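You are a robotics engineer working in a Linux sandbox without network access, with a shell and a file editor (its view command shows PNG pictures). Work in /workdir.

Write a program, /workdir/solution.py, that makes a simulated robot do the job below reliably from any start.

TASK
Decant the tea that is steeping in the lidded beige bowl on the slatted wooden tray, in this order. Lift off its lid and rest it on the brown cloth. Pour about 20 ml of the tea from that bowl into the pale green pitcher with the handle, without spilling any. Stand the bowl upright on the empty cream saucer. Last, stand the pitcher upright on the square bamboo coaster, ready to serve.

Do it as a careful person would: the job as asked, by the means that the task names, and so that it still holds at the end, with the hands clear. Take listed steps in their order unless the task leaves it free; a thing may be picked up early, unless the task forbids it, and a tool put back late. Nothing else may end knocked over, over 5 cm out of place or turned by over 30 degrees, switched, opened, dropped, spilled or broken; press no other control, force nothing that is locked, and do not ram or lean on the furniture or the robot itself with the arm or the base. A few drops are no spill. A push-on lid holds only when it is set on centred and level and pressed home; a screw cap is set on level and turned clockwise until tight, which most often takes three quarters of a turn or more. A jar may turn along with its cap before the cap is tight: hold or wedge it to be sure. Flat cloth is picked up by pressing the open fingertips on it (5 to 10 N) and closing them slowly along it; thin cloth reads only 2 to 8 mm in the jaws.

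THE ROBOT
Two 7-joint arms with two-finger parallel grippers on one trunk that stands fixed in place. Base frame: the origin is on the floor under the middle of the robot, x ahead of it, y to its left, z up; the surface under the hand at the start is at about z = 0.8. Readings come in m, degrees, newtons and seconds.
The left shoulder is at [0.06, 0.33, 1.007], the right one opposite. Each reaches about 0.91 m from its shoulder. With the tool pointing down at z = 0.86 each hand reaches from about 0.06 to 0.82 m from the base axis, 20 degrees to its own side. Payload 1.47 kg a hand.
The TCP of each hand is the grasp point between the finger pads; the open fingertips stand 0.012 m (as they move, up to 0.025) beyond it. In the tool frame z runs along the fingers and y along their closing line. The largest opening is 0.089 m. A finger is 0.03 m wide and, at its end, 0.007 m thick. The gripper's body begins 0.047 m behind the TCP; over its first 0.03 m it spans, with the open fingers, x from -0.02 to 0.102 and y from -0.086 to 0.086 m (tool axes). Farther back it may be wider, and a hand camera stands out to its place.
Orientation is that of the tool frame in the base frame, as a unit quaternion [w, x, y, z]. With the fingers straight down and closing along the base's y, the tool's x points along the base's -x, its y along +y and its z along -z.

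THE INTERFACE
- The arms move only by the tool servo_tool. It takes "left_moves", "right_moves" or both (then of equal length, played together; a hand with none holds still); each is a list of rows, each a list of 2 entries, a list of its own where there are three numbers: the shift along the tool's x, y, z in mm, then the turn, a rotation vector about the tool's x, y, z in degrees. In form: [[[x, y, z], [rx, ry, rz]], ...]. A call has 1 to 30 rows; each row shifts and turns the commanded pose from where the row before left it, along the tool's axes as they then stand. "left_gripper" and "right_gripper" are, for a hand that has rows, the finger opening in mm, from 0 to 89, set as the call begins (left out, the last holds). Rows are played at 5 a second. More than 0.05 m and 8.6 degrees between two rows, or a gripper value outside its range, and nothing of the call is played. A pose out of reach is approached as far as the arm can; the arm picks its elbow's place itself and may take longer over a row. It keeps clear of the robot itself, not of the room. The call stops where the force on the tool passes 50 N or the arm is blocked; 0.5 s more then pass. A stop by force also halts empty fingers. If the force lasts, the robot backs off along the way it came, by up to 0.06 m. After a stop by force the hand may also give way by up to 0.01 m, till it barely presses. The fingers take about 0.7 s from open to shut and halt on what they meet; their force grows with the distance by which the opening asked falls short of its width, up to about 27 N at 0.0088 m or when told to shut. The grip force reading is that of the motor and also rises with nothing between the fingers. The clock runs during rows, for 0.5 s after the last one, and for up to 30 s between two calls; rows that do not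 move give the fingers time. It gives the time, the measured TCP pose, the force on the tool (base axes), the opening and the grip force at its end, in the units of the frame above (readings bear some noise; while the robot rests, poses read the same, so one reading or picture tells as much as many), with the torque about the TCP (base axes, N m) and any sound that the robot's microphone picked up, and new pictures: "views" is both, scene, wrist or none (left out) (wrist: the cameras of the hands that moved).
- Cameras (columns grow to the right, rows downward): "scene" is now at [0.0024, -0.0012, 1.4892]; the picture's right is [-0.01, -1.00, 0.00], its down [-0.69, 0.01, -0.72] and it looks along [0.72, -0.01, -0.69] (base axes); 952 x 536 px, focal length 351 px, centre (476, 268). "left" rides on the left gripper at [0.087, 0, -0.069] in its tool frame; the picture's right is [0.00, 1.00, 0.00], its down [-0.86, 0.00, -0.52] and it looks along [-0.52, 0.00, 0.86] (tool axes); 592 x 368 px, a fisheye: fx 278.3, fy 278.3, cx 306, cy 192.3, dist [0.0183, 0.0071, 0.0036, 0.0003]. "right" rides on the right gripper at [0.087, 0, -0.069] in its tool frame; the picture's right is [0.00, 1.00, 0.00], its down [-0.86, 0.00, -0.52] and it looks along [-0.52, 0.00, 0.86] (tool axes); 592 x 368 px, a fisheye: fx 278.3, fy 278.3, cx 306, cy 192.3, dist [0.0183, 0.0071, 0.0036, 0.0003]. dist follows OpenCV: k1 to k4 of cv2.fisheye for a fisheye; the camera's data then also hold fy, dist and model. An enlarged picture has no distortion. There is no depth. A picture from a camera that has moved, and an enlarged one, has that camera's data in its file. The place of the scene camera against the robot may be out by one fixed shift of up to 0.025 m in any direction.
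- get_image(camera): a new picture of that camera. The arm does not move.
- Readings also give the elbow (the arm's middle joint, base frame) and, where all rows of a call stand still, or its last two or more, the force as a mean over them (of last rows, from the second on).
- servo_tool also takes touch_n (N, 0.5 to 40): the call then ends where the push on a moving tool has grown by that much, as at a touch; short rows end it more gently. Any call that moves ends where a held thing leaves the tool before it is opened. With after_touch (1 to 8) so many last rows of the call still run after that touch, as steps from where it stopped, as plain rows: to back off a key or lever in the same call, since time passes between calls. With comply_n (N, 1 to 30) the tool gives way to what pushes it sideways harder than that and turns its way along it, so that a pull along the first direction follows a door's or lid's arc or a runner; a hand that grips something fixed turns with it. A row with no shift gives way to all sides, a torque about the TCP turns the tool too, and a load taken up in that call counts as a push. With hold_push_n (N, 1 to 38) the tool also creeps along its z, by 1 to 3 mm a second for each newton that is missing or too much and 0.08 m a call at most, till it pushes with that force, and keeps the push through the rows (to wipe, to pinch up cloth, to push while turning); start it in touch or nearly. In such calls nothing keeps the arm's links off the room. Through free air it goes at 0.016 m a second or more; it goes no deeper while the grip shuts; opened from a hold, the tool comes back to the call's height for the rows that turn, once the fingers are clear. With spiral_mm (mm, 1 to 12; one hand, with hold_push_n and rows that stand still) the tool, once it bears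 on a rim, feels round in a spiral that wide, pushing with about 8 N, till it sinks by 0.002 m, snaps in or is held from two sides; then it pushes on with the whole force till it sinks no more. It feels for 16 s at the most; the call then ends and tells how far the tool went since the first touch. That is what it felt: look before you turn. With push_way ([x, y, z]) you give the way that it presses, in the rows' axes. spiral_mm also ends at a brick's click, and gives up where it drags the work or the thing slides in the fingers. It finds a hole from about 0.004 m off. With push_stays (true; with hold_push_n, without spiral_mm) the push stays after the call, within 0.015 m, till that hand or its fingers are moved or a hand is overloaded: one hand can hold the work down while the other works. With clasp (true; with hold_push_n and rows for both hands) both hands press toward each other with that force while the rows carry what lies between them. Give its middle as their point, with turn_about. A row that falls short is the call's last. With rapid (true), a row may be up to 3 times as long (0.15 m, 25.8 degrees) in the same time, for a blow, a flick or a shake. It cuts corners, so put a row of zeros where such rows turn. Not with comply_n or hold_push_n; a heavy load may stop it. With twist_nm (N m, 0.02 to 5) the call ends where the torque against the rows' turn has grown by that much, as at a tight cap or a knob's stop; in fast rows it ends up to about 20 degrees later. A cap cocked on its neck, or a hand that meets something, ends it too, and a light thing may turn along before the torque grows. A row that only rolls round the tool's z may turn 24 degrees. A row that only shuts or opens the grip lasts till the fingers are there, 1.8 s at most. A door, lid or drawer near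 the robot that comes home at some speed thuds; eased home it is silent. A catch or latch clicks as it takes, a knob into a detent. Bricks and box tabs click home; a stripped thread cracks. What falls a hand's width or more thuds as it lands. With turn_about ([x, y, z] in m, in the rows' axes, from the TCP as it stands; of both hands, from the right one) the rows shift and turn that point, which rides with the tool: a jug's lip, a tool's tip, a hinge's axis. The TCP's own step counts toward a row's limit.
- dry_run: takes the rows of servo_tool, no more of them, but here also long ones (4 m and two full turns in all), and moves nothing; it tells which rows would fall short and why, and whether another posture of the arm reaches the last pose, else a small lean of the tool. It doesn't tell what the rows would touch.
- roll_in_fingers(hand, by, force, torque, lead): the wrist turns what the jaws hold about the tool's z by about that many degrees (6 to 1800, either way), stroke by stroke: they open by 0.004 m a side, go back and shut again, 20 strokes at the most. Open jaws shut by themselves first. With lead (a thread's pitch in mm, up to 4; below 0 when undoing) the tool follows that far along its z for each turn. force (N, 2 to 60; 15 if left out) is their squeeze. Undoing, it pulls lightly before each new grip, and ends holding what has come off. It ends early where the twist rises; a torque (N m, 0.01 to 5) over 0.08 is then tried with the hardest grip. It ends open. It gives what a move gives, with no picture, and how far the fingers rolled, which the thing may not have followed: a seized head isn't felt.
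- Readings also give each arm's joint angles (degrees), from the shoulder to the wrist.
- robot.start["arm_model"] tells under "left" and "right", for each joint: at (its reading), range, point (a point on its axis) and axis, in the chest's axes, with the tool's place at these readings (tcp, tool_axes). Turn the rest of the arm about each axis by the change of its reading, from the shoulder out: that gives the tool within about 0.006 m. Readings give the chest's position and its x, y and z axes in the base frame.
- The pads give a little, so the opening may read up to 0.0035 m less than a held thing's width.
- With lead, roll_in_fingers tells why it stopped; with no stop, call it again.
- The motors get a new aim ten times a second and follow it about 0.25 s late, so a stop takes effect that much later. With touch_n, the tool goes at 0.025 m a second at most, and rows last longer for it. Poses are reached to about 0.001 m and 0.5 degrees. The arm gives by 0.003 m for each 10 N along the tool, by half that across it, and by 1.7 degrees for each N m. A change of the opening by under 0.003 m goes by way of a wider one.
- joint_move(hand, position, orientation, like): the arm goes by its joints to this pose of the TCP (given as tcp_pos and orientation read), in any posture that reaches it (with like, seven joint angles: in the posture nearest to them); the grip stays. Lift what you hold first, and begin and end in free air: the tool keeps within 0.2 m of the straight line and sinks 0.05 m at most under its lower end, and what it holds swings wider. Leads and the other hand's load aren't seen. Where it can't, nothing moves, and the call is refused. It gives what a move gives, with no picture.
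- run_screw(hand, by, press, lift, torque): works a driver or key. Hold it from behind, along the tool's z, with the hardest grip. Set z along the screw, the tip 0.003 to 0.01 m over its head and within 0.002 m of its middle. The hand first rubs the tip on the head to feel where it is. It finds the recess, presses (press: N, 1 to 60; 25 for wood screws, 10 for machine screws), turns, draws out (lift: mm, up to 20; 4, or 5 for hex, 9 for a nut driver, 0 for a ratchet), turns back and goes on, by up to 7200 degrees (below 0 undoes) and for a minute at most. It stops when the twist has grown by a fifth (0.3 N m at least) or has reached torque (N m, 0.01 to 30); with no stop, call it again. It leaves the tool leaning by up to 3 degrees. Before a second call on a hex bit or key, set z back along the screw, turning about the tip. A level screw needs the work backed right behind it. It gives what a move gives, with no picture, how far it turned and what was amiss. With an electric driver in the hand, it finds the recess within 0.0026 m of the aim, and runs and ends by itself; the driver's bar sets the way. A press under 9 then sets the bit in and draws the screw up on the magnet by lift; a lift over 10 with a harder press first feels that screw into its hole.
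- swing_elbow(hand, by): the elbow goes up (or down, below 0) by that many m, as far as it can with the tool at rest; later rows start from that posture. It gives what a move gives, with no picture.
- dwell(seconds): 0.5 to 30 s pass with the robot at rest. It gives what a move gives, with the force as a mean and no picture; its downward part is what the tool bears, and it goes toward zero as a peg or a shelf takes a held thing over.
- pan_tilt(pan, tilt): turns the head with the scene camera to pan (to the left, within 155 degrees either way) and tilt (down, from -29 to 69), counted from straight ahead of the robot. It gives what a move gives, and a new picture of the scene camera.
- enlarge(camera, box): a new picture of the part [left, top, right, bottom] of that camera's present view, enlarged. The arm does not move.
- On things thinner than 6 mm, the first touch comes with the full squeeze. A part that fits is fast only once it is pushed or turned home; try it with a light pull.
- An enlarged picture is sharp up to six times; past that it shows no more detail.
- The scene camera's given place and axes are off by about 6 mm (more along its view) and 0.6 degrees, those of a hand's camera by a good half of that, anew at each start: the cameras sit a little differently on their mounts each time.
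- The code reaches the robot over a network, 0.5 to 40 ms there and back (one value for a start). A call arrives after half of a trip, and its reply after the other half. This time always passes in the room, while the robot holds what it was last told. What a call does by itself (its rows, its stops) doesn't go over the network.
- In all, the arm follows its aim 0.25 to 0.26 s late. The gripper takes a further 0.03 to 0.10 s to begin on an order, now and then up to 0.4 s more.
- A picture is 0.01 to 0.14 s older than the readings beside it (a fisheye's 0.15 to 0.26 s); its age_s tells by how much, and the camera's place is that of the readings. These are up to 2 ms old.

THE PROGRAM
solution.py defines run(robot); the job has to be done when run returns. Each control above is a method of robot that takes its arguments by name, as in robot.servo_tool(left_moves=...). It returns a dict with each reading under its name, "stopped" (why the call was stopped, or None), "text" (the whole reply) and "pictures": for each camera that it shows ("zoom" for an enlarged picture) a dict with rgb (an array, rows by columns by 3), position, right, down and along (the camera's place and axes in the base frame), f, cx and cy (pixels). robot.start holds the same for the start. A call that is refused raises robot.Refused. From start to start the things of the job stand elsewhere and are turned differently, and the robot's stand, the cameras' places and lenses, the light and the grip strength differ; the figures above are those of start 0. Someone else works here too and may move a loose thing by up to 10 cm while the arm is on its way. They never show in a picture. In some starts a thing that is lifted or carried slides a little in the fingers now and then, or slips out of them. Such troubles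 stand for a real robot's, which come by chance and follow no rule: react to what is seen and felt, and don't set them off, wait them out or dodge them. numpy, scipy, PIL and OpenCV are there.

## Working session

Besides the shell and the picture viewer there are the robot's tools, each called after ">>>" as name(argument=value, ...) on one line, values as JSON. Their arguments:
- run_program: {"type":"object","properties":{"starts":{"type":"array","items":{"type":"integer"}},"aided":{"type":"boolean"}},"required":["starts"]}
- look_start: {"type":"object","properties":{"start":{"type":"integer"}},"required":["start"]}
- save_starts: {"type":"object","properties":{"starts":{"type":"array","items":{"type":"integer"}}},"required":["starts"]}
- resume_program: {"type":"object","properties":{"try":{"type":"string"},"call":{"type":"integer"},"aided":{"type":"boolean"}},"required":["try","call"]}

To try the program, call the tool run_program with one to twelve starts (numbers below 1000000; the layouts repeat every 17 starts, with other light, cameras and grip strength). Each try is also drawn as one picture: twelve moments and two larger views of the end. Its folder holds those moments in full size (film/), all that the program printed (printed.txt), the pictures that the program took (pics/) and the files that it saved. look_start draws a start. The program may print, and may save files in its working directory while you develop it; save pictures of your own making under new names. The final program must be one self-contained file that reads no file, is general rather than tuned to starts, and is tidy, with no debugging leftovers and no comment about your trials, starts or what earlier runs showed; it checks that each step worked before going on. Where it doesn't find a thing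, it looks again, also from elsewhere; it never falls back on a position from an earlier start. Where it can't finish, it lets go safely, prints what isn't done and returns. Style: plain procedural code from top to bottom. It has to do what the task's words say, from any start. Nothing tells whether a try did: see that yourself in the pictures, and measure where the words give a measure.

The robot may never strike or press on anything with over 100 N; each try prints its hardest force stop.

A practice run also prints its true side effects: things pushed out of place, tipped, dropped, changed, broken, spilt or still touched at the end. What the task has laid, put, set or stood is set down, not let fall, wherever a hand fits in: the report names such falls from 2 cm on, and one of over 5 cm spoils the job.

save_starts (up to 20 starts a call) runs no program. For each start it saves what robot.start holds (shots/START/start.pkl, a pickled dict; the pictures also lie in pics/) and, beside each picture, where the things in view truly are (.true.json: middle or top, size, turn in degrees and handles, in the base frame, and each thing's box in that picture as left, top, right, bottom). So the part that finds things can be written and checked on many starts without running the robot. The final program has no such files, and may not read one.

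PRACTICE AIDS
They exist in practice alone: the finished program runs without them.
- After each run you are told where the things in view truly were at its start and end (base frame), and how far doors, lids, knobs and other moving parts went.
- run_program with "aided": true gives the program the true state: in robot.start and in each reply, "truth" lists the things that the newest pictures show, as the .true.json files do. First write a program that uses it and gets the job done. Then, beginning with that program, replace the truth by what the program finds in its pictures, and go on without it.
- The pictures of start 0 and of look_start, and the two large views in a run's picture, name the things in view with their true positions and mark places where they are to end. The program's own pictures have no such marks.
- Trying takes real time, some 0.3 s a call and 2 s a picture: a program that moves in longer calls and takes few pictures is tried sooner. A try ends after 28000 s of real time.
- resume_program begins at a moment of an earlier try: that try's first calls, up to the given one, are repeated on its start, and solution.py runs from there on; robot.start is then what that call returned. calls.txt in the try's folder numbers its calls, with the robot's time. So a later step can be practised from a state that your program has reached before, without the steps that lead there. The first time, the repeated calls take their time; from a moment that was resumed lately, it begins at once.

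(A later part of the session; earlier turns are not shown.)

>>> run_program(starts=[46,52,47,43,54,55,56,57,58,59], aided=true)

```text
start 46: the program ran to its end; ended at 210 s after 109 calls; force stops 0; side effects: none; picture: runs/022_start46/film.png
truly, at the start (base frame, m): gaiwan lid middle [0.674, -0.227, 0.909], turned -90.0 degrees; tea cloth middle [0.563, 0.232, 0.803]; gaiwan bowl middle [0.674, -0.227, 0.878], turned -90.0 degrees; tea pitcher middle [0.315, 0.162, 0.837], turned -42.0 degrees; gaiwan saucer middle [0.756, -0.203, 0.857], turned -90.0 degrees; bamboo coaster middle [0.441, -0.324, 0.804], turned 161.0 degrees; tea cup middle [0.61, -0.055, 0.866], turned -90.0 degrees; green leaf middle [0.681, -0.023, 0.851], turned -90.0 degrees; first tassel lock tip middle [0.535, -0.211, 0.841], turned to 1.1 degrees (shut -80.0, open 80.0); tea cup middle [0.635, -0.162, 0.866], turned -90.0 degrees; green leaf middle [0.711, -0.014, 0.851], turned -90.0 degrees; second tassel lock tip middle [0.537, -0.219, 0.843], turned to 0.1 degrees (shut -80.0, open 80.0); third tassel lock tip middle [0.536, -0.226, 0.842], turned to 0.1 degrees (shut -80.0, open 80.0); first tassel lock middle [0.569, -0.223, 0.857], turned to -0.1 degrees (shut -80.0, open 80.0); tea leaf dish middle [0.707, -0.08, 0.864], turned -90.0 degrees; second tassel lock middle [0.569, -0.228, 0.858], turned to -0.1 degrees (shut -80.0, open 80.0)
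truly, at the end (base frame, m): gaiwan lid middle [0.563, 0.234, 0.816], turned -51.0 degrees; tea cloth middle [0.563, 0.232, 0.803]; gaiwan bowl middle [0.756, -0.202, 0.882], turned -98.0 degrees; tea pitcher middle [0.443, -0.337, 0.841], turned -77.0 degrees; gaiwan saucer middle [0.756, -0.203, 0.857], turned -90.0 degrees; bamboo coaster middle [0.441, -0.324, 0.804], turned 161.0 degrees; fifth tassel lock middle [0.568, -0.241, 0.857], turned to -1.3 degrees (shut -80.0, open 80.0); fourth tassel lock middle [0.568, -0.237, 0.858], turned to -1.4 degrees (shut -80.0, open 80.0); third tassel lock middle [0.568, -0.232, 0.858], turned to -1.4 degrees (shut -80.0, open 80.0); second tassel lock middle [0.569, -0.228, 0.858], turned to -1.3 degrees (shut -80.0, open 80.0); first tassel lock middle [0.569, -0.223, 0.857], turned to -1.3 degrees (shut -80.0, open 80.0); tassel middle [0.595, -0.239, 0.858], turned to 0.9 degrees (shut -70.0, open 70.0); fifth tassel lock tip middle [0.538, -0.241, 0.841], turned to -0.1 degrees (shut -80.0, open 80.0); tea scale tare button middle [0.502, 0.465, 0.819], slid to -0.0 (shut 0.0, open 0.002); fourth tassel lock tip middle [0.538, -0.234, 0.842], turned to -0.1 degrees (shut -80.0, open 80.0); third tassel lock tip middle [0.536, -0.226, 0.843], turned to 0.3 degrees (shut -80.0, open 80.0)
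truly, parts that move: first tassel lock tip turns from -80 (shut) to 80 (open) degrees: 1.1 at the start, 1.1 to 1.7 on the way, 1.7 at the end; second tassel lock tip turns from -80 (shut) to 80 (open) degrees: 0.1 at the start, 0.1 to 0.3 on the way, 0.3 at the end; third tassel lock tip turns from -80 (shut) to 80 (open) degrees: 0.1 at the start, 0.1 to 0.3 on the way, 0.3 at the end; first tassel lock turns from -80 (shut) to 80 (open) degrees: -0.1 at the start, -1.3 to -0.1 on the way, -1.3 at the end; second tassel lock turns from -80 (shut) to 80 (open) degrees: -0.1 at the start, -1.3 to -0.1 on the way, -1.3 at the end; tea scale tare button slides from 0 (shut) to 2 (open) mm: -0 at the start, -0 to -0 on the way, -0 at the end; fifth tassel lock turns from -80 (shut) to 80 (open) degrees: -0.1 at the start, -1.3 to -0.1 on the way, -1.3 at the end; fourth tassel lock turns from -80 (shut) to 80 (open) degrees: -0.1 at the start, -1.4 to -0.1 on the way, -1.4 at the end
110 Poured 20 ml.
157 STOP stand_pitcher/shift stopped in row 10 (right hand): the held thing left the tool; the commanded pose is now the measured one
157 stand_pitcher: the pitcher is not in the fingers
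210 The tea is decanted and ready to serve.

start 52: the program ran to its end; ended at 180 s after 96 calls; force stops 0; side effects: none; picture: runs/022_start52/film.png
truly, at the start (base frame, m): gaiwan lid middle [0.674, -0.177, 0.909], turned -90.0 degrees; tea cloth middle [0.563, 0.282, 0.803]; gaiwan bowl middle [0.674, -0.177, 0.878], turned -90.0 degrees; tea pitcher middle [0.406, 0.113, 0.837], turned 78.0 degrees; gaiwan saucer middle [0.768, -0.155, 0.857], turned -11.0 degrees; bamboo coaster middle [0.235, -0.218, 0.804], turned 5.0 degrees; tea cup middle [0.61, -0.005, 0.866], turned -90.0 degrees
truly, at the end (base frame, m): gaiwan lid middle [0.562, 0.285, 0.816], turned -53.0 degrees; tea cloth middle [0.563, 0.282, 0.803]; gaiwan bowl middle [0.767, -0.154, 0.882], turned -96.0 degrees; tea pitcher middle [0.23, -0.208, 0.841], turned 120.0 degrees; gaiwan saucer middle [0.766, -0.154, 0.857], turned -10.0 degrees; bamboo coaster middle [0.235, -0.218, 0.804], turned 5.0 degrees; fifth tassel lock middle [0.568, -0.191, 0.857], turned to -0.3 degrees (shut -80.0, open 80.0); fourth tassel lock middle [0.568, -0.187, 0.858], turned to -0.4 degrees (shut -80.0, open 80.0); third tassel lock middle [0.568, -0.182, 0.858], turned to -0.4 degrees (shut -80.0, open 80.0); tea scale tare button middle [0.502, 0.515, 0.819], slid to -0.0 (shut 0.0, open 0.002); second tassel lock middle [0.569, -0.178, 0.858], turned to -0.3 degrees (shut -80.0, open 80.0); tassel middle [0.595, -0.189, 0.858], turned to 0.2 degrees (shut -70.0, open 70.0); first tassel lock middle [0.569, -0.173, 0.857], turned to -0.3 degrees (shut -80.0, open 80.0); fifth tassel lock tip middle [0.538, -0.191, 0.841], turned to -0.0 degrees (shut -80.0, open 80.0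); fourth tassel lock tip middle [0.538, -0.184, 0.842], turned to -0.0 degrees (shut -80.0, open 80.0); tea spoon middle [0.56, 0.43, 0.807], turned -4.0 degrees
truly, parts that move: tea scale tare button slides from 0 (shut) to 2 (open) mm: -0 at the start, -0 to -0 on the way, -0 at the end; fifth tassel lock turns from -80 (shut) to 80 (open) degrees: -0.1 at the start, -0.3 to -0.1 on the way, -0.3 at the end; fourth tassel lock turns from -80 (shut) to 80 (open) degrees: -0.1 at the start, -0.4 to -0.1 on the way, -0.4 at the end; third tassel lock turns from -80 (shut) to 80 (open) degrees: -0.1 at the start, -0.4 to -0.1 on the way, -0.4 at the end; second tassel lock turns from -80 (shut) to 80 (open) degrees: -0.1 at the start, -0.3 to -0.1 on the way, -0.3 at the end; tassel turns from -70 (shut) to 70 (open) degrees: 0 at the start, 0 to 0.2 on the way, 0.2 at the end; first tassel lock turns from -80 (shut) to 80 (open) degrees: -0.1 at the start, -0.3 to -0.1 on the way, -0.3 at the end; fifth tassel lock tip turns from -80 (shut) to 80 (open) degrees: 0 at the start, 0 to 0 on the way, -0 at the end
110 Poured 19 ml.
180 The tea is decanted and ready to serve.

start 47: the program ran to its end; ended at 230 s after 125 calls; force stops 0; side effects: none; picture: runs/022_start47/film.png
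truly, at the start (base frame, m): gaiwan lid middle [0.674, -0.127, 0.909], turned -90.0 degrees; tea cloth middle [0.563, 0.332, 0.803]; gaiwan bowl middle [0.674, -0.127, 0.878], turned -90.0 degrees; tea pitcher middle [0.332, -0.075, 0.837], turned 67.0 degrees; gaiwan saucer middle [0.756, -0.103, 0.857], turned -90.0 degrees; bamboo coaster middle [0.295, -0.279, 0.804], turned 92.0 degrees; third tassel lock tip middle [0.536, -0.126, 0.842], turned to 0.1 degrees (shut -80.0, open 80.0); fourth tassel lock tip middle [0.539, -0.134, 0.842], turned to 0.0 degrees (shut -80.0, open 80.0); fifth tassel lock tip middle [0.538, -0.141, 0.84], turned to 0.0 degrees (shut -80.0, open 80.0); second tassel lock tip middle [0.537, -0.119, 0.843], turned to 0.1 degrees (shut -80.0, open 80.0); fourth tassel lock middle [0.568, -0.137, 0.858], turned to -0.1 degrees (shut -80.0, open 80.0); fifth tassel lock middle [0.568, -0.141, 0.857], turned to -0.1 degrees (shut -80.0, open 80.0); third tassel lock middle [0.568, -0.132, 0.858], turned to -0.1 degrees (shut -80.0, open 80.0); first tassel lock tip middle [0.535, -0.111, 0.841], turned to 1.1 degrees (shut -80.0, open 80.0); first tassel lock middle [0.569, -0.123, 0.857], turned to -0.1 degrees (shut -80.0, open 80.0); tassel middle [0.595, -0.139, 0.858], turned to 0.0 degrees (shut -70.0, open 70.0)
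truly, at the end (base frame, m): gaiwan lid middle [0.561, 0.331, 0.816], turned -88.0 degrees; tea cloth middle [0.563, 0.332, 0.803]; gaiwan bowl middle [0.757, -0.102, 0.882], turned -91.0 degrees; tea pitcher middle [0.295, -0.264, 0.841], turned 98.0 degrees; gaiwan saucer middle [0.756, -0.102, 0.857], turned -90.0 degrees; bamboo coaster middle [0.295, -0.279, 0.804], turned 92.0 degrees; pendant bead middle [0.533, -0.464, 0.805], turned to -0.6 degrees (shut -80.0, open 80.0); filigree pendant middle [0.542, -0.476, 0.801], turned -52.0 degrees; tea spoon middle [0.56, 0.48, 0.807], turned -4.0 degrees; tea scale tare button middle [0.502, 0.565, 0.819], slid to -0.0 (shut 0.0, open 0.002); yellow paper sheet middle [0.585, -0.47, 0.8]; fifth tassel lock middle [0.568, -0.141, 0.857], turned to -0.3 degrees (shut -80.0, open 80.0); burgundy satin cord middle [0.592, -0.478, 0.802]; fourth tassel lock middle [0.568, -0.137, 0.858], turned to -0.4 degrees (shut -80.0, open 80.0); third tassel lock middle [0.568, -0.132, 0.858], turned to -0.3 degrees (shut -80.0, open 80.0)
truly, parts that move: third tassel lock tip turns from -80 (shut) to 80 (open) degrees: 0.1 at the start, 0.1 to 0.2 on the way, 0.2 at the end; fourth tassel lock tip turns from -80 (shut) to 80 (open) degrees: 0 at the start, 0 to 0 on the way, -0 at the end; fifth tassel lock tip turns from -80 (shut) to 80 (open) degrees: 0 at the start, 0 to 0 on the way, -0 at the end; second tassel lock tip turns from -80 (shut) to 80 (open) degrees: 0.1 at the start, 0.1 to 0.2 on the way, 0.2 at the end; fourth tassel lock turns from -80 (shut) to 80 (open) degrees: -0.1 at the start, -0.4 to -0.1 on the way, -0.4 at the end; fifth tassel lock turns from -80 (shut) to 80 (open) degrees: -0.1 at the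 start, -0.3 to -0.1 on the way, -0.3 at the end; third tassel lock turns from -80 (shut) to 80 (open) degrees: -0.1 at the start, -0.3 to -0.1 on the way, -0.3 at the end; first tassel lock tip turns from -80 (shut) to 80 (open) degrees: 1.1 at the start, 1.1 to 1.3 on the way, 1.3 at the end
159 Poured 20 ml.
230 The tea is decanted and ready to serve.

start 43: the program ran to its end; ended at 183 s after 97 calls; force stops 0; side effects: none; picture: runs/022_start43/film.png
truly, at the start (base frame, m): gaiwan lid middle [0.724, -0.226, 0.909], turned -90.0 degrees; tea cloth middle [0.613, 0.232, 0.803]; gaiwan bowl middle [0.724, -0.226, 0.878], turned -90.0 degrees; tea pitcher middle [0.424, -0.274, 0.837], turned 88.0 degrees; gaiwan saucer middle [0.806, -0.202, 0.857], turned -90.0 degrees; bamboo coaster middle [0.421, -0.574, 0.804], turned -130.0 degrees; tea cup middle [0.66, -0.055, 0.866], turned -90.0 degrees; first tassel lock tip middle [0.585, -0.211, 0.841], turned to 1.1 degrees (shut -80.0, open 80.0); second tassel lock tip middle [0.587, -0.219, 0.843], turned to 0.1 degrees (shut -80.0, open 80.0); third tassel lock tip middle [0.586, -0.226, 0.842], turned to 0.1 degrees (shut -80.0, open 80.0); fourth tassel lock tip middle [0.589, -0.233, 0.842], turned to 0.0 degrees (shut -80.0, open 80.0); first tassel lock middle [0.619, -0.223, 0.857], turned to -0.1 degrees (shut -80.0, open 80.0); fifth tassel lock tip middle [0.588, -0.241, 0.84], turned to 0.0 degrees (shut -80.0, open 80.0); second tassel lock middle [0.619, -0.227, 0.858], turned to -0.1 degrees (shut -80.0, open 80.0); third tassel lock middle [0.618, -0.232, 0.858], turned to -0.1 degrees (shut -80.0, open 80.0); tea cup middle [0.685, -0.161, 0.866], turned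 -90.0 degrees
truly, at the end (base frame, m): gaiwan lid middle [0.613, 0.237, 0.816], turned -54.0 degrees; tea cloth middle [0.613, 0.232, 0.803]; gaiwan bowl middle [0.805, -0.201, 0.882], turned -100.0 degrees; tea pitcher middle [0.428, -0.561, 0.841], turned 67.0 degrees; gaiwan saucer middle [0.804, -0.202, 0.857], turned -89.0 degrees; bamboo coaster middle [0.421, -0.574, 0.804], turned -130.0 degrees; fifth tassel lock middle [0.618, -0.241, 0.857], turned to -0.4 degrees (shut -80.0, open 80.0); fourth tassel lock middle [0.618, -0.237, 0.858], turned to -0.4 degrees (shut -80.0, open 80.0); third tassel lock middle [0.618, -0.232, 0.858], turned to -0.4 degrees (shut -80.0, open 80.0); tea scale tare button middle [0.552, 0.465, 0.819], slid to -0.0 (shut 0.0, open 0.002); second tassel lock middle [0.619, -0.227, 0.858], turned to -0.4 degrees (shut -80.0, open 80.0); fifth tassel lock tip middle [0.588, -0.241, 0.841], turned to -0.0 degrees (shut -80.0, open 80.0); fourth tassel lock tip middle [0.588, -0.233, 0.842], turned to -0.0 degrees (shut -80.0, open 80.0); first tassel lock middle [0.619, -0.223, 0.857], turned to -0.4 degrees (shut -80.0, open 80.0); third tassel lock tip middle [0.586, -0.226, 0.842], turned to 0.2 degrees (shut -80.0, open 80.0); tassel middle [0.645, -0.239, 0.858], turned to 0.2 degrees (shut -70.0, open 70.0)
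truly, parts that move: first tassel lock tip turns from -80 (shut) to 80 (open) degrees: 1.1 at the start, 1.1 to 1.3 on the way, 1.3 at the end; second tassel lock tip turns from -80 (shut) to 80 (open) degrees: 0.1 at the start, 0.1 to 0.2 on the way, 0.2 at the end; third tassel lock tip turns from -80 (shut) to 80 (open) degrees: 0.1 at the start, 0.1 to 0.2 on the way, 0.2 at the end; fourth tassel lock tip turns from -80 (shut) to 80 (open) degrees: 0 at the start, 0 to 0 on the way, -0 at the end; first tassel lock turns from -80 (shut) to 80 (open) degrees: -0.1 at the start, -0.4 to -0.1 on the way, -0.4 at the end; fifth tassel lock tip turns from -80 (shut) to 80 (open) degrees: 0 at the start, 0 to 0 on the way, -0 at the end; second tassel lock turns from -80 (shut) to 80 (open) degrees: -0.1 at the start, -0.4 to -0.1 on the way, -0.4 at the end; third tassel lock turns from -80 (shut) to 80 (open) degrees: -0.1 at the start, -0.4 to -0.1 on the way, -0.4 at the end
107 SLID bowl [3.0, 0.0, 13.0] [9.0, 0.0, 15.0] 34
110 SLID bowl [9.0, 0.0, 15.0] [12.0, 0.0, 16.0] 2
112 Poured 21 ml.
183 The tea is decanted and ready to serve.

start 54: the program ran to its end; ended at 178 s after 111 calls; force stops 0; side effects: gaiwan tipped; spilled 3 ml, and the words allow no drop; something was spilt; picture: runs/022_start54/film.png
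truly, at the start (base frame, m): gaiwan lid middle [0.674, -0.177, 0.909], turned -90.0 degrees; tea cloth middle [0.563, 0.282, 0.803]; gaiwan bowl middle [0.674, -0.177, 0.878], turned -90.0 degrees; tea pitcher middle [0.404, 0.03, 0.837], turned -91.0 degrees; gaiwan saucer middle [0.756, -0.153, 0.857], turned -90.0 degrees; bamboo coaster middle [0.469, -0.311, 0.804], turned -2.0 degrees; third tassel lock tip middle [0.536, -0.176, 0.842], turned to 0.1 degrees (shut -80.0, open 80.0); second tassel lock tip middle [0.537, -0.169, 0.843], turned to 0.1 degrees (shut -80.0, open 80.0); fourth tassel lock tip middle [0.538, -0.184, 0.842], turned to 0.0 degrees (shut -80.0, open 80.0); first tassel lock tip middle [0.535, -0.161, 0.841], turned to 1.1 degrees (shut -80.0, open 80.0); fifth tassel lock tip middle [0.538, -0.191, 0.84], turned to 0.0 degrees (shut -80.0, open 80.0); third tassel lock middle [0.568, -0.182, 0.858], turned to -0.1 degrees (shut -80.0, open 80.0); fourth tassel lock middle [0.568, -0.187, 0.858], turned to -0.1 degrees (shut -80.0, open 80.0); fifth tassel lock middle [0.568, -0.191, 0.857], turned to -0.1 degrees (shut -80.0, open 80.0); second tassel lock middle [0.569, -0.178, 0.858], turned to -0.1 degrees (shut -80.0, open 80.0); first tassel lock middle [0.569, -0.173, 0.857], turned to -0.1 degrees (shut -80.0, open 80.0)
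truly, at the end (base frame, m): gaiwan lid middle [0.561, 0.284, 0.816], turned -53.0 degrees; tea cloth middle [0.563, 0.282, 0.803]; gaiwan bowl middle [0.766, -0.132, 0.887], turned -97.0 degrees; tea pitcher middle [0.404, 0.03, 0.837], turned -91.0 degrees; gaiwan saucer middle [0.756, -0.151, 0.857], turned -94.0 degrees; bamboo coaster middle [0.469, -0.311, 0.804], turned -2.0 degrees; fifth tassel lock middle [0.568, -0.191, 0.857], turned to -0.3 degrees (shut -80.0, open 80.0); fourth tassel lock middle [0.568, -0.187, 0.858], turned to -0.3 degrees (shut -80.0, open 80.0); third tassel lock middle [0.568, -0.182, 0.858], turned to -0.3 degrees (shut -80.0, open 80.0); tea scale tare button middle [0.502, 0.515, 0.819], slid to -0.0 (shut 0.0, open 0.002); second tassel lock middle [0.569, -0.178, 0.858], turned to -0.3 degrees (shut -80.0, open 80.0); tassel middle [0.595, -0.189, 0.858], turned to 0.2 degrees (shut -70.0, open 70.0); first tassel lock middle [0.569, -0.173, 0.857], turned to -0.3 degrees (shut -80.0, open 80.0); fifth tassel lock tip middle [0.538, -0.191, 0.841], turned to -0.0 degrees (shut -80.0, open 80.0); fourth tassel lock tip middle [0.538, -0.184, 0.842], turned to -0.0 degrees (shut -80.0, open 80.0); tea spoon middle [0.56, 0.43, 0.807], turned -4.0 degrees
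truly, parts that move: third tassel lock tip turns from -80 (shut) to 80 (open) degrees: 0.1 at the start, 0.1 to 0.2 on the way, 0.2 at the end; second tassel lock tip turns from -80 (shut) to 80 (open) degrees: 0.1 at the start, 0.1 to 0.2 on the way, 0.2 at the end; fourth tassel lock tip turns from -80 (shut) to 80 (open) degrees: 0 at the start, 0 to 0 on the way, -0 at the end; first tassel lock tip turns from -80 (shut) to 80 (open) degrees: 1.1 at the start, 1.1 to 1.2 on the way, 1.2 at the end; fifth tassel lock tip turns from -80 (shut) to 80 (open) degrees: 0 at the start, 0 to 0 on the way, -0 at the end; third tassel lock turns from -80 (shut) to 80 (open) degrees: -0.1 at the start, -0.3 to -0.1 on the way, -0.3 at the end; fourth tassel lock turns from -80 (shut) to 80 (open) degrees: -0.1 at the start, -0.3 to -0.1 on the way, -0.3 at the end; fifth tassel lock turns from -80 (shut) to 80 (open) degrees: -0.1 at the start, -0.3 to -0.1 on the way, -0.3 at the end
86 SLID bowl [3.0, -1.0, 14.0] [7.0, 0.0, 15.0] 1
109 Poured 20 ml.
114 SLID bowl [8.0, 0.0, 16.0] [20.0, 0.0, 16.0] 3
123 STOP stand_bowl/set_down stopped in row 6 (right hand): the held thing left the tool; the commanded pose is now the measured one
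123 SLID bowl [21.0, 0.0, 17.0] [12.0, -1.0, 44.0] 42
123 stand_bowl: the bowl is not in the fingers
144 stand_bowl: can't see the bowl
160 stand_bowl: can't see the bowl
175 stand_bowl: can't see the bowl
178 Not done: bowl on the saucer, pitcher on the coaster.

start 55: the program ran to its end; ended at 128 s after 82 calls; force stops 0; side effects: none; picture: runs/022_start55/film.png
truly, at the start (base frame, m): gaiwan lid middle [0.674, -0.227, 0.909], turned -90.0 degrees; tea cloth middle [0.563, 0.232, 0.803]; gaiwan bowl middle [0.674, -0.227, 0.878], turned -90.0 degrees; tea pitcher middle [0.291, 0.133, 0.837], turned -107.0 degrees; gaiwan saucer middle [0.756, -0.203, 0.857], turned -90.0 degrees; bamboo coaster middle [0.426, -0.178, 0.804], turned 30.0 degrees; yellow paper sheet middle [0.585, -0.57, 0.8]; burgundy satin cord middle [0.592, -0.578, 0.802]
truly, at the end (base frame, m): gaiwan lid middle [0.583, -0.018, 0.883], turned -74.0 degrees; tea cloth middle [0.563, 0.232, 0.803]; gaiwan bowl middle [0.674, -0.227, 0.878], turned -90.0 degrees; tea pitcher middle [0.291, 0.133, 0.837], turned -107.0 degrees; gaiwan saucer middle [0.756, -0.203, 0.857], turned -90.0 degrees; bamboo coaster middle [0.426, -0.178, 0.804], turned 30.0 degrees; fifth tassel lock middle [0.568, -0.241, 0.857], turned to -0.2 degrees (shut -80.0, open 80.0); fourth tassel lock middle [0.568, -0.237, 0.858], turned to -0.2 degrees (shut -80.0, open 80.0); third tassel lock middle [0.568, -0.232, 0.858], turned to -0.2 degrees (shut -80.0, open 80.0); second tassel lock middle [0.569, -0.228, 0.858], turned to -0.2 degrees (shut -80.0, open 80.0); tassel middle [0.595, -0.239, 0.858], turned to 0.1 degrees (shut -70.0, open 70.0); first tassel lock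 middle [0.569, -0.223, 0.857], turned to -0.2 degrees (shut -80.0, open 80.0); fifth tassel lock tip middle [0.538, -0.241, 0.84], turned to 0.0 degrees (shut -80.0, open 80.0); fourth tassel lock tip middle [0.538, -0.234, 0.842], turned to 0.0 degrees (shut -80.0, open 80.0); tea scale tare button middle [0.502, 0.465, 0.819], slid to -0.0 (shut 0.0, open 0.002); third tassel lock tip middle [0.536, -0.226, 0.842], turned to 0.1 degrees (shut -80.0, open 80.0)
truly, parts that move: tea scale tare button slides from 0 (shut) to 2 (open) mm: -0 at the start, -0 to -0 on the way, -0 at the end; fifth tassel lock turns from -80 (shut) to 80 (open) degrees: -0.1 at the start, -0.2 to -0.1 on the way, -0.2 at the end; fourth tassel lock turns from -80 (shut) to 80 (open) degrees: -0.1 at the start, -0.2 to -0.1 on the way, -0.2 at the end; third tassel lock turns from -80 (shut) to 80 (open) degrees: -0.1 at the start, -0.2 to -0.1 on the way, -0.2 at the end; second tassel lock turns from -80 (shut) to 80 (open) degrees: -0.1 at the start, -0.2 to -0.1 on the way, -0.2 at the end; tassel turns from -70 (shut) to 70 (open) degrees: 0 at the start, 0 to 0.1 on the way, 0.1 at the end; first tassel lock turns from -80 (shut) to 80 (open) degrees: -0.1 at the start, -0.2 to -0.1 on the way, -0.2 at the end; fifth tassel lock tip turns from -80 (shut) to 80 (open) degrees: 0 at the start, 0 to 0 on the way, 0 at the end
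41 STOP rest_lid/sight stopped in row 14 (right hand): the held thing left the tool; the commanded pose is now the measured one
41 SLID lid [-21.0, 0.0, 25.0] [-65.0, 57.0, 71.0] 32
41 rest_lid: the lid is not in the fingers
65 rest_lid: the fingers have no good hold of the lid
92 rest_lid: the fingers have no good hold of the lid
118 rest_lid: the fingers have no good hold of the lid
128 Not done: lid on the cloth, tea in the pitcher, bowl on the saucer, pitcher on the coaster.

start 56: the program ran to its end; ended at 115 s after 75 calls; force stops 0; side effects: none; picture: runs/022_start56/film.png
truly, at the start (base frame, m): gaiwan lid middle [0.674, -0.176, 0.909], turned -90.0 degrees; tea cloth middle [0.563, 0.282, 0.803]; gaiwan bowl middle [0.674, -0.176, 0.878], turned -90.0 degrees; tea pitcher middle [0.458, -0.267, 0.837], turned 177.0 degrees; gaiwan saucer middle [0.756, -0.152, 0.857], turned -90.0 degrees; bamboo coaster middle [0.273, -0.329, 0.804], turned -156.0 degrees; tea cup middle [0.61, -0.005, 0.866], turned -90.0 degrees; first tassel lock tip middle [0.535, -0.161, 0.841], turned to 1.1 degrees (shut -80.0, open 80.0); second tassel lock tip middle [0.537, -0.169, 0.843], turned to 0.1 degrees (shut -80.0, open 80.0); third tassel lock tip middle [0.536, -0.176, 0.842], turned to 0.1 degrees (shut -80.0, open 80.0); tea cup middle [0.635, -0.111, 0.866], turned -90.0 degrees; first tassel lock middle [0.569, -0.173, 0.857], turned to -0.1 degrees (shut -80.0, open 80.0); second tassel lock middle [0.569, -0.177, 0.858], turned to -0.1 degrees (shut -80.0, open 80.0); green leaf middle [0.681, 0.027, 0.851], turned -90.0 degrees; third tassel lock middle [0.568, -0.182, 0.858], turned to -0.1 degrees (shut -80.0, open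 80.0); fourth tassel lock tip middle [0.539, -0.183, 0.842], turned to 0.0 degrees (shut -80.0, open 80.0)
truly, at the end (base frame, m): gaiwan lid middle [0.637, -0.114, 0.9], turned -97.0 degrees; tea cloth middle [0.563, 0.282, 0.803]; gaiwan bowl middle [0.675, -0.177, 0.878], turned -90.0 degrees; tea pitcher middle [0.458, -0.267, 0.837], turned 177.0 degrees; gaiwan saucer middle [0.756, -0.152, 0.857], turned -90.0 degrees; bamboo coaster middle [0.273, -0.329, 0.804], turned -156.0 degrees; fifth tassel lock middle [0.568, -0.191, 0.857], turned to -0.4 degrees (shut -80.0, open 80.0); fourth tassel lock middle [0.568, -0.187, 0.858], turned to -0.4 degrees (shut -80.0, open 80.0); third tassel lock middle [0.568, -0.182, 0.858], turned to -0.4 degrees (shut -80.0, open 80.0); tea scale tare button middle [0.502, 0.515, 0.819], slid to -0.0 (shut 0.0, open 0.002); second tassel lock middle [0.569, -0.177, 0.858], turned to -0.4 degrees (shut -80.0, open 80.0); tassel middle [0.595, -0.189, 0.858], turned to 0.2 degrees (shut -70.0, open 70.0); first tassel lock middle [0.569, -0.173, 0.857], turned to -0.4 degrees (shut -80.0, open 80.0); fifth tassel lock tip middle [0.538, -0.191, 0.841], turned to -0.0 degrees (shut -80.0, open 80.0); fourth tassel lock tip middle [0.538, -0.183, 0.842], turned to -0.0 degrees (shut -80.0, open 80.0); tea spoon middle [0.56, 0.43, 0.807], turned -4.0 degrees
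truly, parts that move: first tassel lock tip turns from -80 (shut) to 80 (open) degrees: 1.1 at the start, 1.1 to 1.2 on the way, 1.2 at the end; second tassel lock tip turns from -80 (shut) to 80 (open) degrees: 0.1 at the start, 0.1 to 0.2 on the way, 0.2 at the end; third tassel lock tip turns from -80 (shut) to 80 (open) degrees: 0.1 at the start, 0.1 to 0.2 on the way, 0.2 at the end; first tassel lock turns from -80 (shut) to 80 (open) degrees: -0.1 at the start, -0.4 to -0.1 on the way, -0.4 at the end; second tassel lock turns from -80 (shut) to 80 (open) degrees: -0.1 at the start, -0.4 to -0.1 on the way, -0.4 at the end; third tassel lock turns from -80 (shut) to 80 (open) degrees: -0.1 at the start, -0.4 to -0.1 on the way, -0.4 at the end; fourth tassel lock tip turns from -80 (shut) to 80 (open) degrees: 0 at the start, 0 to 0 on the way, -0 at the end; tea scale tare button slides from 0 (shut) to 2 (open) mm: -0 at the start, -0 to -0 on the way, -0 at the end
40 rest_lid: the lid is not in the fingers
64 STOP rest_lid/sight stopped in row 9 (right hand): the held thing left the tool; the commanded pose is now the measured one
64 SLID lid [-20.0, 1.0, 26.0] [-63.0, 69.0, 53.0] 55
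64 rest_lid: the lid is not in the fingers
85 rest_lid: can't get a steady view of the lid
107 MOVED lid [0.634, -0.111, 0.9] [0.637, -0.114, 0.9] 36
107 rest_lid: the fingers met something on their way to the lid
115 Not done: lid on the cloth, tea in the pitcher, bowl on the saucer, pitcher on the coaster.

start 57: the program ran to its end; ended at 206 s after 109 calls; force stops 0; side effects: none; picture: runs/022_start57/film.png
truly, at the start (base frame, m): gaiwan lid middle [0.674, -0.077, 0.909], turned -90.0 degrees; tea cloth middle [0.563, 0.382, 0.803]; gaiwan bowl middle [0.674, -0.077, 0.878], turned -90.0 degrees; tea pitcher middle [0.267, -0.052, 0.837], turned -176.0 degrees; gaiwan saucer middle [0.78, -0.053, 0.857], turned -6.0 degrees; bamboo coaster middle [0.272, -0.198, 0.804], turned -58.0 degrees; fifth tassel lock tip middle [0.538, -0.091, 0.84], turned to 0.0 degrees (shut -80.0, open 80.0); fourth tassel lock tip middle [0.539, -0.084, 0.842], turned to 0.0 degrees (shut -80.0, open 80.0); third tassel lock tip middle [0.536, -0.076, 0.842], turned to 0.1 degrees (shut -80.0, open 80.0); fifth tassel lock middle [0.568, -0.091, 0.857], turned to -0.1 degrees (shut -80.0, open 80.0); second tassel lock tip middle [0.537, -0.069, 0.843], turned to 0.1 degrees (shut -80.0, open 80.0); fourth tassel lock middle [0.568, -0.087, 0.858], turned to -0.1 degrees (shut -80.0, open 80.0); tea cup middle [0.61, 0.095, 0.866], turned -90.0 degrees; third tassel lock middle [0.568, -0.082, 0.858], turned to -0.1 degrees (shut -80.0, open 80.0); first tassel lock tip middle [0.535, -0.061, 0.841], turned to 1.1 degrees (shut -80.0, open 80.0); second tassel lock middle [0.569, -0.078, 0.858], turned to -0.1 degrees (shut -80.0, open 80.0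)
truly, at the end (base frame, m): gaiwan lid middle [0.564, 0.379, 0.816], turned -85.0 degrees; tea cloth middle [0.563, 0.382, 0.803]; gaiwan bowl middle [0.78, -0.052, 0.882], turned -97.0 degrees; tea pitcher middle [0.266, -0.186, 0.841], turned 127.0 degrees; gaiwan saucer middle [0.78, -0.053, 0.857], turned -6.0 degrees; bamboo coaster middle [0.272, -0.198, 0.804], turned -58.0 degrees; yellow paper sheet middle [0.585, -0.42, 0.8]; burgundy satin cord middle [0.592, -0.428, 0.802]
truly, parts that move: fifth tassel lock tip turns from -80 (shut) to 80 (open) degrees: 0 at the start, 0 to 0 on the way, -0 at the end; fourth tassel lock tip turns from -80 (shut) to 80 (open) degrees: 0 at the start, 0 to 0 on the way, -0 at the end; third tassel lock tip turns from -80 (shut) to 80 (open) degrees: 0.1 at the start, 0.1 to 0.2 on the way, 0.2 at the end; fifth tassel lock turns from -80 (shut) to 80 (open) degrees: -0.1 at the start, -0.4 to -0.1 on the way, -0.4 at the end; second tassel lock tip turns from -80 (shut) to 80 (open) degrees: 0.1 at the start, 0.1 to 0.2 on the way, 0.2 at the end; fourth tassel lock turns from -80 (shut) to 80 (open) degrees: -0.1 at the start, -0.5 to -0.1 on the way, -0.5 at the end; third tassel lock turns from -80 (shut) to 80 (open) degrees: -0.1 at the start, -0.5 to -0.1 on the way, -0.5 at the end; first tassel lock tip turns from -80 (shut) to 80 (open) degrees: 1.1 at the start, 1.1 to 1.3 on the way, 1.3 at the end
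137 Poured 19 ml.
206 The tea is decanted and ready to serve.

start 58: the program ran to its end; ended at 182 s after 97 calls; force stops 0; side effects: none; picture: runs/022_start58/film.png
truly, at the start (base frame, m): gaiwan lid middle [0.674, -0.177, 0.909], turned -90.0 degrees; tea cloth middle [0.563, 0.282, 0.803]; gaiwan bowl middle [0.674, -0.177, 0.878], turned -90.0 degrees; tea pitcher middle [0.298, 0.06, 0.837], turned -86.0 degrees; gaiwan saucer middle [0.756, -0.153, 0.857], turned -90.0 degrees; bamboo coaster middle [0.341, -0.099, 0.804], turned -152.0 degrees; third tassel lock tip middle [0.536, -0.176, 0.842], turned to 0.1 degrees (shut -80.0, open 80.0); second tassel lock tip middle [0.537, -0.169, 0.843], turned to 0.1 degrees (shut -80.0, open 80.0); fourth tassel lock tip middle [0.538, -0.184, 0.842], turned to 0.0 degrees (shut -80.0, open 80.0); fifth tassel lock tip middle [0.538, -0.191, 0.84], turned to 0.0 degrees (shut -80.0, open 80.0); first tassel lock tip middle [0.535, -0.161, 0.841], turned to 1.1 degrees (shut -80.0, open 80.0); third tassel lock middle [0.568, -0.182, 0.858], turned to -0.1 degrees (shut -80.0, open 80.0); fifth tassel lock middle [0.568, -0.191, 0.857], turned to -0.1 degrees (shut -80.0, open 80.0); second tassel lock middle [0.569, -0.178, 0.858], turned to -0.1 degrees (shut -80.0, open 80.0); first tassel lock middle [0.569, -0.173, 0.857], turned to -0.1 degrees (shut -80.0, open 80.0); tassel middle [0.595, -0.189, 0.858], turned to 0.0 degrees (shut -70.0, open 70.0)
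truly, at the end (base frame, m): gaiwan lid middle [0.562, 0.285, 0.816], turned -53.0 degrees; tea cloth middle [0.563, 0.282, 0.803]; gaiwan bowl middle [0.756, -0.153, 0.882], turned -97.0 degrees; tea pitcher middle [0.348, -0.111, 0.841], turned -54.0 degrees; gaiwan saucer middle [0.754, -0.152, 0.857], turned -90.0 degrees; bamboo coaster middle [0.341, -0.099, 0.804], turned -152.0 degrees; fifth tassel lock middle [0.568, -0.191, 0.857], turned to -0.3 degrees (shut -80.0, open 80.0); fourth tassel lock middle [0.568, -0.187, 0.858], turned to -0.4 degrees (shut -80.0, open 80.0); third tassel lock middle [0.568, -0.182, 0.858], turned to -0.4 degrees (shut -80.0, open 80.0); tea scale tare button middle [0.502, 0.515, 0.819], slid to -0.0 (shut 0.0, open 0.002); second tassel lock middle [0.569, -0.178, 0.858], turned to -0.3 degrees (shut -80.0, open 80.0); tassel middle [0.595, -0.189, 0.858], turned to 0.2 degrees (shut -70.0, open 70.0); first tassel lock middle [0.569, -0.173, 0.857], turned to -0.3 degrees (shut -80.0, open 80.0); fifth tassel lock tip middle [0.538, -0.191, 0.841], turned to -0.0 degrees (shut -80.0, open 80.0); fourth tassel lock tip middle [0.538, -0.184, 0.842], turned to -0.0 degrees (shut -80.0, open 80.0); tea spoon middle [0.56, 0.43, 0.807], turned -4.0 degrees
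truly, parts that move: third tassel lock tip turns from -80 (shut) to 80 (open) degrees: 0.1 at the start, 0.1 to 0.2 on the way, 0.2 at the end; second tassel lock tip turns from -80 (shut) to 80 (open) degrees: 0.1 at the start, 0.1 to 0.2 on the way, 0.2 at the end; fourth tassel lock tip turns from -80 (shut) to 80 (open) degrees: 0 at the start, 0 to 0 on the way, -0 at the end; fifth tassel lock tip turns from -80 (shut) to 80 (open) degrees: 0 at the start, 0 to 0 on the way, -0 at the end; first tassel lock tip turns from -80 (shut) to 80 (open) degrees: 1.1 at the start, 1.1 to 1.3 on the way, 1.3 at the end; third tassel lock turns from -80 (shut) to 80 (open) degrees: -0.1 at the start, -0.4 to -0.1 on the way, -0.4 at the end; fifth tassel lock turns from -80 (shut) to 80 (open) degrees: -0.1 at the start, -0.3 to -0.1 on the way, -0.3 at the end; second tassel lock turns from -80 (shut) to 80 (open) degrees: -0.1 at the start, -0.3 to -0.1 on the way, -0.3 at the end
112 Poured 18 ml.
182 The tea is decanted and ready to serve.

start 59: the program ran to its end; ended at 184 s after 96 calls; force stops 0; side effects: none; picture: runs/022_start59/film.png
truly, at the start (base frame, m): gaiwan lid middle [0.724, -0.227, 0.909], turned -90.0 degrees; tea cloth middle [0.613, 0.232, 0.803]; gaiwan bowl middle [0.724, -0.227, 0.878], turned -90.0 degrees; tea pitcher middle [0.34, -0.031, 0.837], turned 138.0 degrees; gaiwan saucer middle [0.806, -0.203, 0.857], turned -90.0 degrees; bamboo coaster middle [0.438, -0.292, 0.804], turned 92.0 degrees; tea cup middle [0.66, -0.055, 0.866], turned -90.0 degrees
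truly, at the end (base frame, m): gaiwan lid middle [0.613, 0.234, 0.816], turned -54.0 degrees; tea cloth middle [0.613, 0.232, 0.803]; gaiwan bowl middle [0.808, -0.203, 0.882], turned -101.0 degrees; tea pitcher middle [0.44, -0.279, 0.841], turned 79.0 degrees; gaiwan saucer middle [0.806, -0.203, 0.857], turned -90.0 degrees; bamboo coaster middle [0.438, -0.292, 0.804], turned 92.0 degrees; fifth tassel lock middle [0.618, -0.241, 0.857], turned to -0.2 degrees (shut -80.0, open 80.0); fourth tassel lock middle [0.618, -0.237, 0.858], turned to -0.3 degrees (shut -80.0, open 80.0); third tassel lock middle [0.618, -0.232, 0.858], turned to -0.3 degrees (shut -80.0, open 80.0); tea scale tare button middle [0.552, 0.465, 0.819], slid to -0.0 (shut 0.0, open 0.002); second tassel lock middle [0.619, -0.228, 0.858], turned to -0.3 degrees (shut -80.0, open 80.0); fifth tassel lock tip middle [0.588, -0.241, 0.841], turned to -0.0 degrees (shut -80.0, open 80.0); fourth tassel lock tip middle [0.588, -0.234, 0.842], turned to -0.0 degrees (shut -80.0, open 80.0); first tassel lock middle [0.619, -0.223, 0.857], turned to -0.2 degrees (shut -80.0, open 80.0); third tassel lock tip middle [0.586, -0.226, 0.842], turned to 0.2 degrees (shut -80.0, open 80.0); tassel middle [0.645, -0.239, 0.858], turned to 0.1 degrees (shut -70.0, open 70.0)
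truly, parts that move: tea scale tare button slides from 0 (shut) to 2 (open) mm: -0 at the start, -0 to -0 on the way, -0 at the end; fifth tassel lock turns from -80 (shut) to 80 (open) degrees: -0.1 at the start, -0.2 to -0.1 on the way, -0.2 at the end; fourth tassel lock turns from -80 (shut) to 80 (open) degrees: -0.1 at the start, -0.3 to -0.1 on the way, -0.3 at the end; third tassel lock turns from -80 (shut) to 80 (open) degrees: -0.1 at the start, -0.3 to -0.1 on the way, -0.3 at the end; second tassel lock turns from -80 (shut) to 80 (open) degrees: -0.1 at the start, -0.3 to -0.1 on the way, -0.3 at the end; fifth tassel lock tip turns from -80 (shut) to 80 (open) degrees: 0 at the start, 0 to 0 on the way, -0 at the end; fourth tassel lock tip turns from -80 (shut) to 80 (open) degrees: 0 at the start, 0 to 0 on the way, -0 at the end; first tassel lock turns from -80 (shut) to 80 (open) degrees: -0.1 at the start, -0.2 to -0.1 on the way, -0.2 at the end
112 Poured 20 ml.
184 The tea is decanted and ready to serve.
```

```bash
cd /workdir && grep -h mount runs/022*/log.txt; for s in 55 56; do echo == $s; grep -A22 "== rest_lid" runs/022_start$s/log.txt | head -52 | sed -E 's/\[[-0-9., ]{35,}\]//' | cut -c1-170; done
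```

```text
28.9    mount [-1.4, 2.7, -1.0] [0.14, -0.15, 0.11] err [0.3, -0.5]
27.1    mount [1.0, 2.9, -2.6] [0.02, 0.05, 0.02] err [0.0, 0.1]
28.6    mount [0.5, 1.6, -2.1] [-0.06, 0.05, -0.04] err [0.0, 0.6]
49.5    mount [3.5, 0.7, -3.9] [-0.1, -0.13, -0.05] err [-0.1, -0.9]
27.1    mount [-8.4, 0.4, 4.2] [0.04, -0.23, 0.03] err [0.2, 0.9]
26.4    mount [-1.0, 0.2, -2.7] [0.1, 0.06, 0.05] err [-0.1, 0.8]
27.0    mount [1.4, 0.6, -3.9] [0.03, 0.09, 0.02] err [0.4, 0.7]
28.3    mount [-0.8, 3.2, 3.2] [-0.02, 0.06, 0.0] err [0.3, -0.6]
28.3    mount [-0.3, -1.1, -1.6] [0.06, -0.1, 0.04] err [0.4, 0.3]
48.8    mount [-1.8, 1.4, 2.3] [-0.1, -0.14, -0.05] err [1.1, 0.0]
28.0    mount [-2.8, -0.3, 2.8] [0.02, 0.0, 0.0] err [-0.5, 0.8]
29.1    mount [-5.4, -1.8, 7.5] [0.05, -0.02, 0.01] err [0.1, 1.0]
== 55
27.0 ===== rest_lid
30.0 rest_lid/lift_lid/sight r [675.2, -226.0, 994.6]  [-0.1, -0.2, -0.7] 0.0887 0.0  
30.0    picture 9 rest_lid/lift_lid/sight/picture right
30.0    find bowl [674.6, -226.6, 905.5] score 0.96 err [0.6, 0.4]
34.4 rest_lid/lift_lid/take r [674.7, -226.6, 942.4]  [-0.3, -0.3, 0.7] 0.0414 0.1  
35.7 rest_lid/lift_lid/take/set_fingers r [674.7, -226.6, 942.4]  [0.0, 1.1, 0.3] 0.0209 27.4  
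37.8 rest_lid/lift_lid/shift r [675.1, -226.7, 981.1]  [-1.4, 0.5, -0.1] 0.0209 27.7  
37.8      held lid [-21.0, 0.0, 25.0] 0 -90.0
41.1 rest_lid/sight r [553.0, 30.6, 979.5]  [-1.8, 1.0, 0.3] 0.0093 0.0  stopped in row 14 (right hand): the held thing left the tool; the commanded pose is now the measu
41.1 STOP rest_lid/sight stopped in row 14 (right hand): the held thing left the tool; the commanded pose is now the measured one
41.1      held lid [-65.0, 57.0, 71.0] 32 -74.0
41.1 SLID lid [-21.0, 0.0, 25.0] [-65.0, 57.0, 71.0] 32
41.1 OTHER green leaf [0.681, -0.023, 0.851] [0.711, -0.014, 0.851]
41.1 rest_lid: the lid is not in the fingers
41.1 ===== let_go
42.2 let_go/draw_back/set_fingers r [554.5, 27.9, 980.9]  [0.9, -0.5, -0.5] 0.0887 0.1  
42.2      now at lid [0.583, -0.018, 0.883] 32
45.1 let_go/draw_back/shift r [517.8, 1.8, 1033.8]  [0.0, 0.3, -0.8] 0.0887 0.1  
46.5 let_go/park/travel r [469.6, -379.6, 1219.5]  [0.7, 0.8, -0.6] 0.0887 0.0  
47.2 let_go/park/travel l [469.8, 379.5, 1219.9]  [0.8, 0.2, 0.5] 0.0889 0.1  
47.2 ===== rest_lid
49.0 rest_lid/lift_lid/go_over/travel r [520.4, 7.2, 947.0]  [-0.2, -0.3, -0.6] 0.0887 0.1  
50.5 rest_lid/lift_lid/go_over/sight r [521.1, 5.9, 948.7]  [0.5, 0.7, -0.2] 0.0887 0.0  
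50.5    picture 10 rest_lid/lift_lid/go_over/sight/picture right
50.5    find lid None score 0.08 err None
50.5    picture 11 rest_lid/lift_lid/go_over/sight/search/picture scene
50.5    find lid [435.7, -181.6, 802.5] score 0.59 err [-147.3, -163.6]
54.7 rest_lid/lift_lid/go_over/sight r [399.2, -195.4, 947.6]  [-0.5, -0.4, 0.7] 0.0887 0.0  
54.7    picture 12 rest_lid/lift_lid/go_over/sight/picture right
54.7    find lid [437.6, -181.6, 802.5] score 0.48 err [-145.4, -163.6]
57.1 rest_lid/lift_lid/sight r [436.1, -181.0, 897.6]  [0.2, 0.5, 1.1] 0.0887 0.1  
57.1    picture 13 rest_lid/lift_lid/sight/picture right
57.1    find lid [416.1, -174.2, 802.5] score 0.69 err [-166.9, -156.2]
58.9 rest_lid/lift_lid/sight r [416.5, -175.6, 896.2]  [0.2, 0.8, 0.0] 0.0887 0.0  
58.9    picture 14 rest_lid/lift_lid/sight/picture right
58.9    find lid [426.5, -168.2, 802.5] score 0.53 err [-156.5, -150.2]
63.4 rest_lid/lift_lid/take r [427.1, -167.5, 845.2]  [0.0, -0.3, -0.1] 0.0417 0.0  
64.7 rest_lid/lift_lid/take/set_fingers r [427.1, -167.5, 845.2]  [-0.2, -0.5, 0.5] 0.0095 0.0  
64.7 rest_lid: the fingers have no good hold of the lid
64.7 ===== let_go
65.8 let_go/draw_back/set_fingers r [427.1, -167.5, 845.2]  [0.7, -0.2, 0.7] 0.0888 0.2  
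68.7 let_go/draw_back/shift r [385.7, -185.0, 900.5]  [-0.3, -0.2, 0.1] 0.0888 0.0  
71.0 let_go/park/rise/shift r [386.2, -184.4, 1028.4]  [0.3, 0.3, 0.3] 0.0888 0.0  
--
73.2 ===== rest_lid
74.8 rest_lid/lift_lid/go_over/travel r [390.1, -184.0, 947.7]  [-0.4, 0.6, 0.2] 0.0888 0.1  
76.3 rest_lid/lift_lid/go_over/sight r [389.4, -184.1, 947.6]  [-0.1, -0.5, 0.2] 0.0888 0.1  
76.3    picture 15 rest_lid/lift_lid/go_over/sight/picture right
76.3    find lid None score 0.38 err None
76.3    picture 16 rest_lid/lift_lid/go_over/sight/search/picture scene
76.3    find lid [432.9, -179.1, 802.5] score 0.59 err [-150.1, -161.1]
78.7 rest_lid/lift_lid/go_over/sight r [395.9, -194.6, 947.7]  [1.1, 0.4, 0.1] 0.0888 0.1  
== 56
28.3 ===== rest_lid
31.3 rest_lid/lift_lid/sight r [674.3, -177.5, 995.2]  [0.0, -0.1, -0.5] 0.0887 0.1  
31.3    picture 9 rest_lid/lift_lid/sight/picture right
31.3    find bowl [674.5, -177.4, 905.5] score 0.94 err [0.5, -1.4]
35.7 rest_lid/lift_lid/take r [673.2, -176.7, 941.9]  [0.2, -0.4, 0.1] 0.0419 0.1  
37.6 rest_lid/lift_lid/take/set_fingers r [673.2, -176.8, 942.1]  [-0.9, 0.0, -0.4] 0.0203 22.8  
39.8 rest_lid/lift_lid/shift r [673.6, -177.0, 980.9]  [-0.8, -0.3, 0.2] 0.0098 0.0  
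39.8      held lid [-44.0, 1.0, 57.0] 9 -89.0
39.8 rest_lid: the lid is not in the fingers
39.8 ===== let_go
41.4 let_go/draw_back/set_fingers r [673.5, -177.1, 981.9]  [-0.4, -0.1, 0.5] 0.0881 0.1  
41.4      now at lid [0.676, -0.177, 0.909] 9
44.3 let_go/draw_back/shift r [630.6, -188.6, 1035.3]  [0.9, -0.9, -1.1] 0.0881 0.1  
46.5 let_go/park/travel r [470.8, -378.7, 1219.2]  [0.4, -0.4, 0.6] 0.0881 0.0  
47.3 let_go/park/travel l [470.0, 379.8, 1220.3]  [0.2, -0.1, -0.7] 0.0889 0.0  
47.3 ===== rest_lid
48.8 rest_lid/lift_lid/go_over/travel r [635.9, -186.3, 1050.4]  [-0.7, 0.4, -0.2] 0.0881 0.0  
51.1 rest_lid/lift_lid/go_over/sight r [635.2, -188.1, 1051.4]  [0.8, 0.4, -0.2] 0.0881 0.0  
51.1    picture 10 rest_lid/lift_lid/go_over/sight/picture right
51.1    find bowl [674.4, -177.3, 905.5] score 0.93 err [0.4, -1.3]
53.3 rest_lid/lift_lid/sight r [674.5, -177.0, 994.4]  [-0.5, 0.2, -0.8] 0.0881 0.1  
53.3    picture 11 rest_lid/lift_lid/sight/picture right
53.3    find bowl [674.3, -176.6, 905.5] score 0.93 err [0.3, -0.6]
57.7 rest_lid/lift_lid/take r [674.0, -176.9, 941.9]  [0.6, -0.1, 0.1] 0.0416 0.0  
59.3 rest_lid/lift_lid/take/set_fingers r [673.9, -176.7, 941.9]  [-0.2, 0.6, 0.3] 0.0205 21.8  
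61.4 rest_lid/lift_lid/shift r [674.2, -176.4, 981.0]  [-0.4, -1.0, -0.6] 0.0205 21.7  
61.4      held lid [-20.0, 1.0, 26.0] 8 -89.0
63.5 rest_lid/sight r [615.9, -42.9, 980.9]  [-2.3, 1.9, -1.1] 0.0101 0.0  stopped in row 9 (right hand): the held thing left the tool; the commanded pose is now the meas
63.5 STOP rest_lid/sight stopped in row 9 (right hand): the held thing left the tool; the commanded pose is now the measured one
63.5      held lid [-63.0, 69.0, 53.0] 55 -104.0
63.5 SLID lid [-20.0, 1.0, 26.0] [-63.0, 69.0, 53.0] 55
63.5 OTHER green leaf [0.681, 0.027, 0.851] [0.711, 0.036, 0.851]
63.5 rest_lid: the lid is not in the fingers
63.5 ===== let_go
64.7 let_go/draw_back/set_fingers r [617.9, -46.7, 982.2]  [0.0, 0.7, -0.3] 0.0888 0.0  
64.7      now at lid [0.634, -0.111, 0.9] 55
67.4 let_go/draw_back/shift r [577.1, -67.2, 1035.5]  [0.5, -0.4, -0.2] 0.0888 0.0  
69.0 let_go/park/travel r [470.0, -379.8, 1220.2]  [-0.1, 0.0, -0.1] 0.0888 0.2  
--
69.8 ===== rest_lid
72.1 rest_lid/lift_lid/go_over/travel r [580.5, -61.9, 997.8]  [0.0, 0.4, -0.2] 0.0888 0.0  
74.4 rest_lid/lift_lid/go_over/sight r [580.3, -60.5, 997.7]  [0.6, -1.0, 0.2] 0.0888 0.1  
74.4    picture 12 rest_lid/lift_lid/go_over/sight/picture right
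74.4    find lid [657.5, -131.2, 852.5] score 0.72 err [23.5, -20.2]
76.8 rest_lid/lift_lid/go_over/sight r [618.3, -143.7, 997.7]  [-0.2, 0.5, 0.3] 0.0888 0.1  
76.8    picture 13 rest_lid/lift_lid/go_over/sight/picture right
76.8    find lid [641.3, -119.3, 852.5] score 0.61 err [7.3, -8.3]
78.6 rest_lid/lift_lid/go_over/sight r [604.1, -132.7, 997.9]  [-0.6, 0.0, 0.0] 0.0888 0.1  
78.6    picture 14 rest_lid/lift_lid/go_over/sight/picture right
78.6    find lid [667.8, -175.3, 852.5] score 0.74 err [33.8, -64.3]
80.8 rest_lid/lift_lid/go_over/sight r [629.0, -185.1, 997.6]  [0.0, 0.1, -0.6] 0.0888 0.0  
80.8    picture 15 rest_lid/lift_lid/go_over/sight/picture right
```

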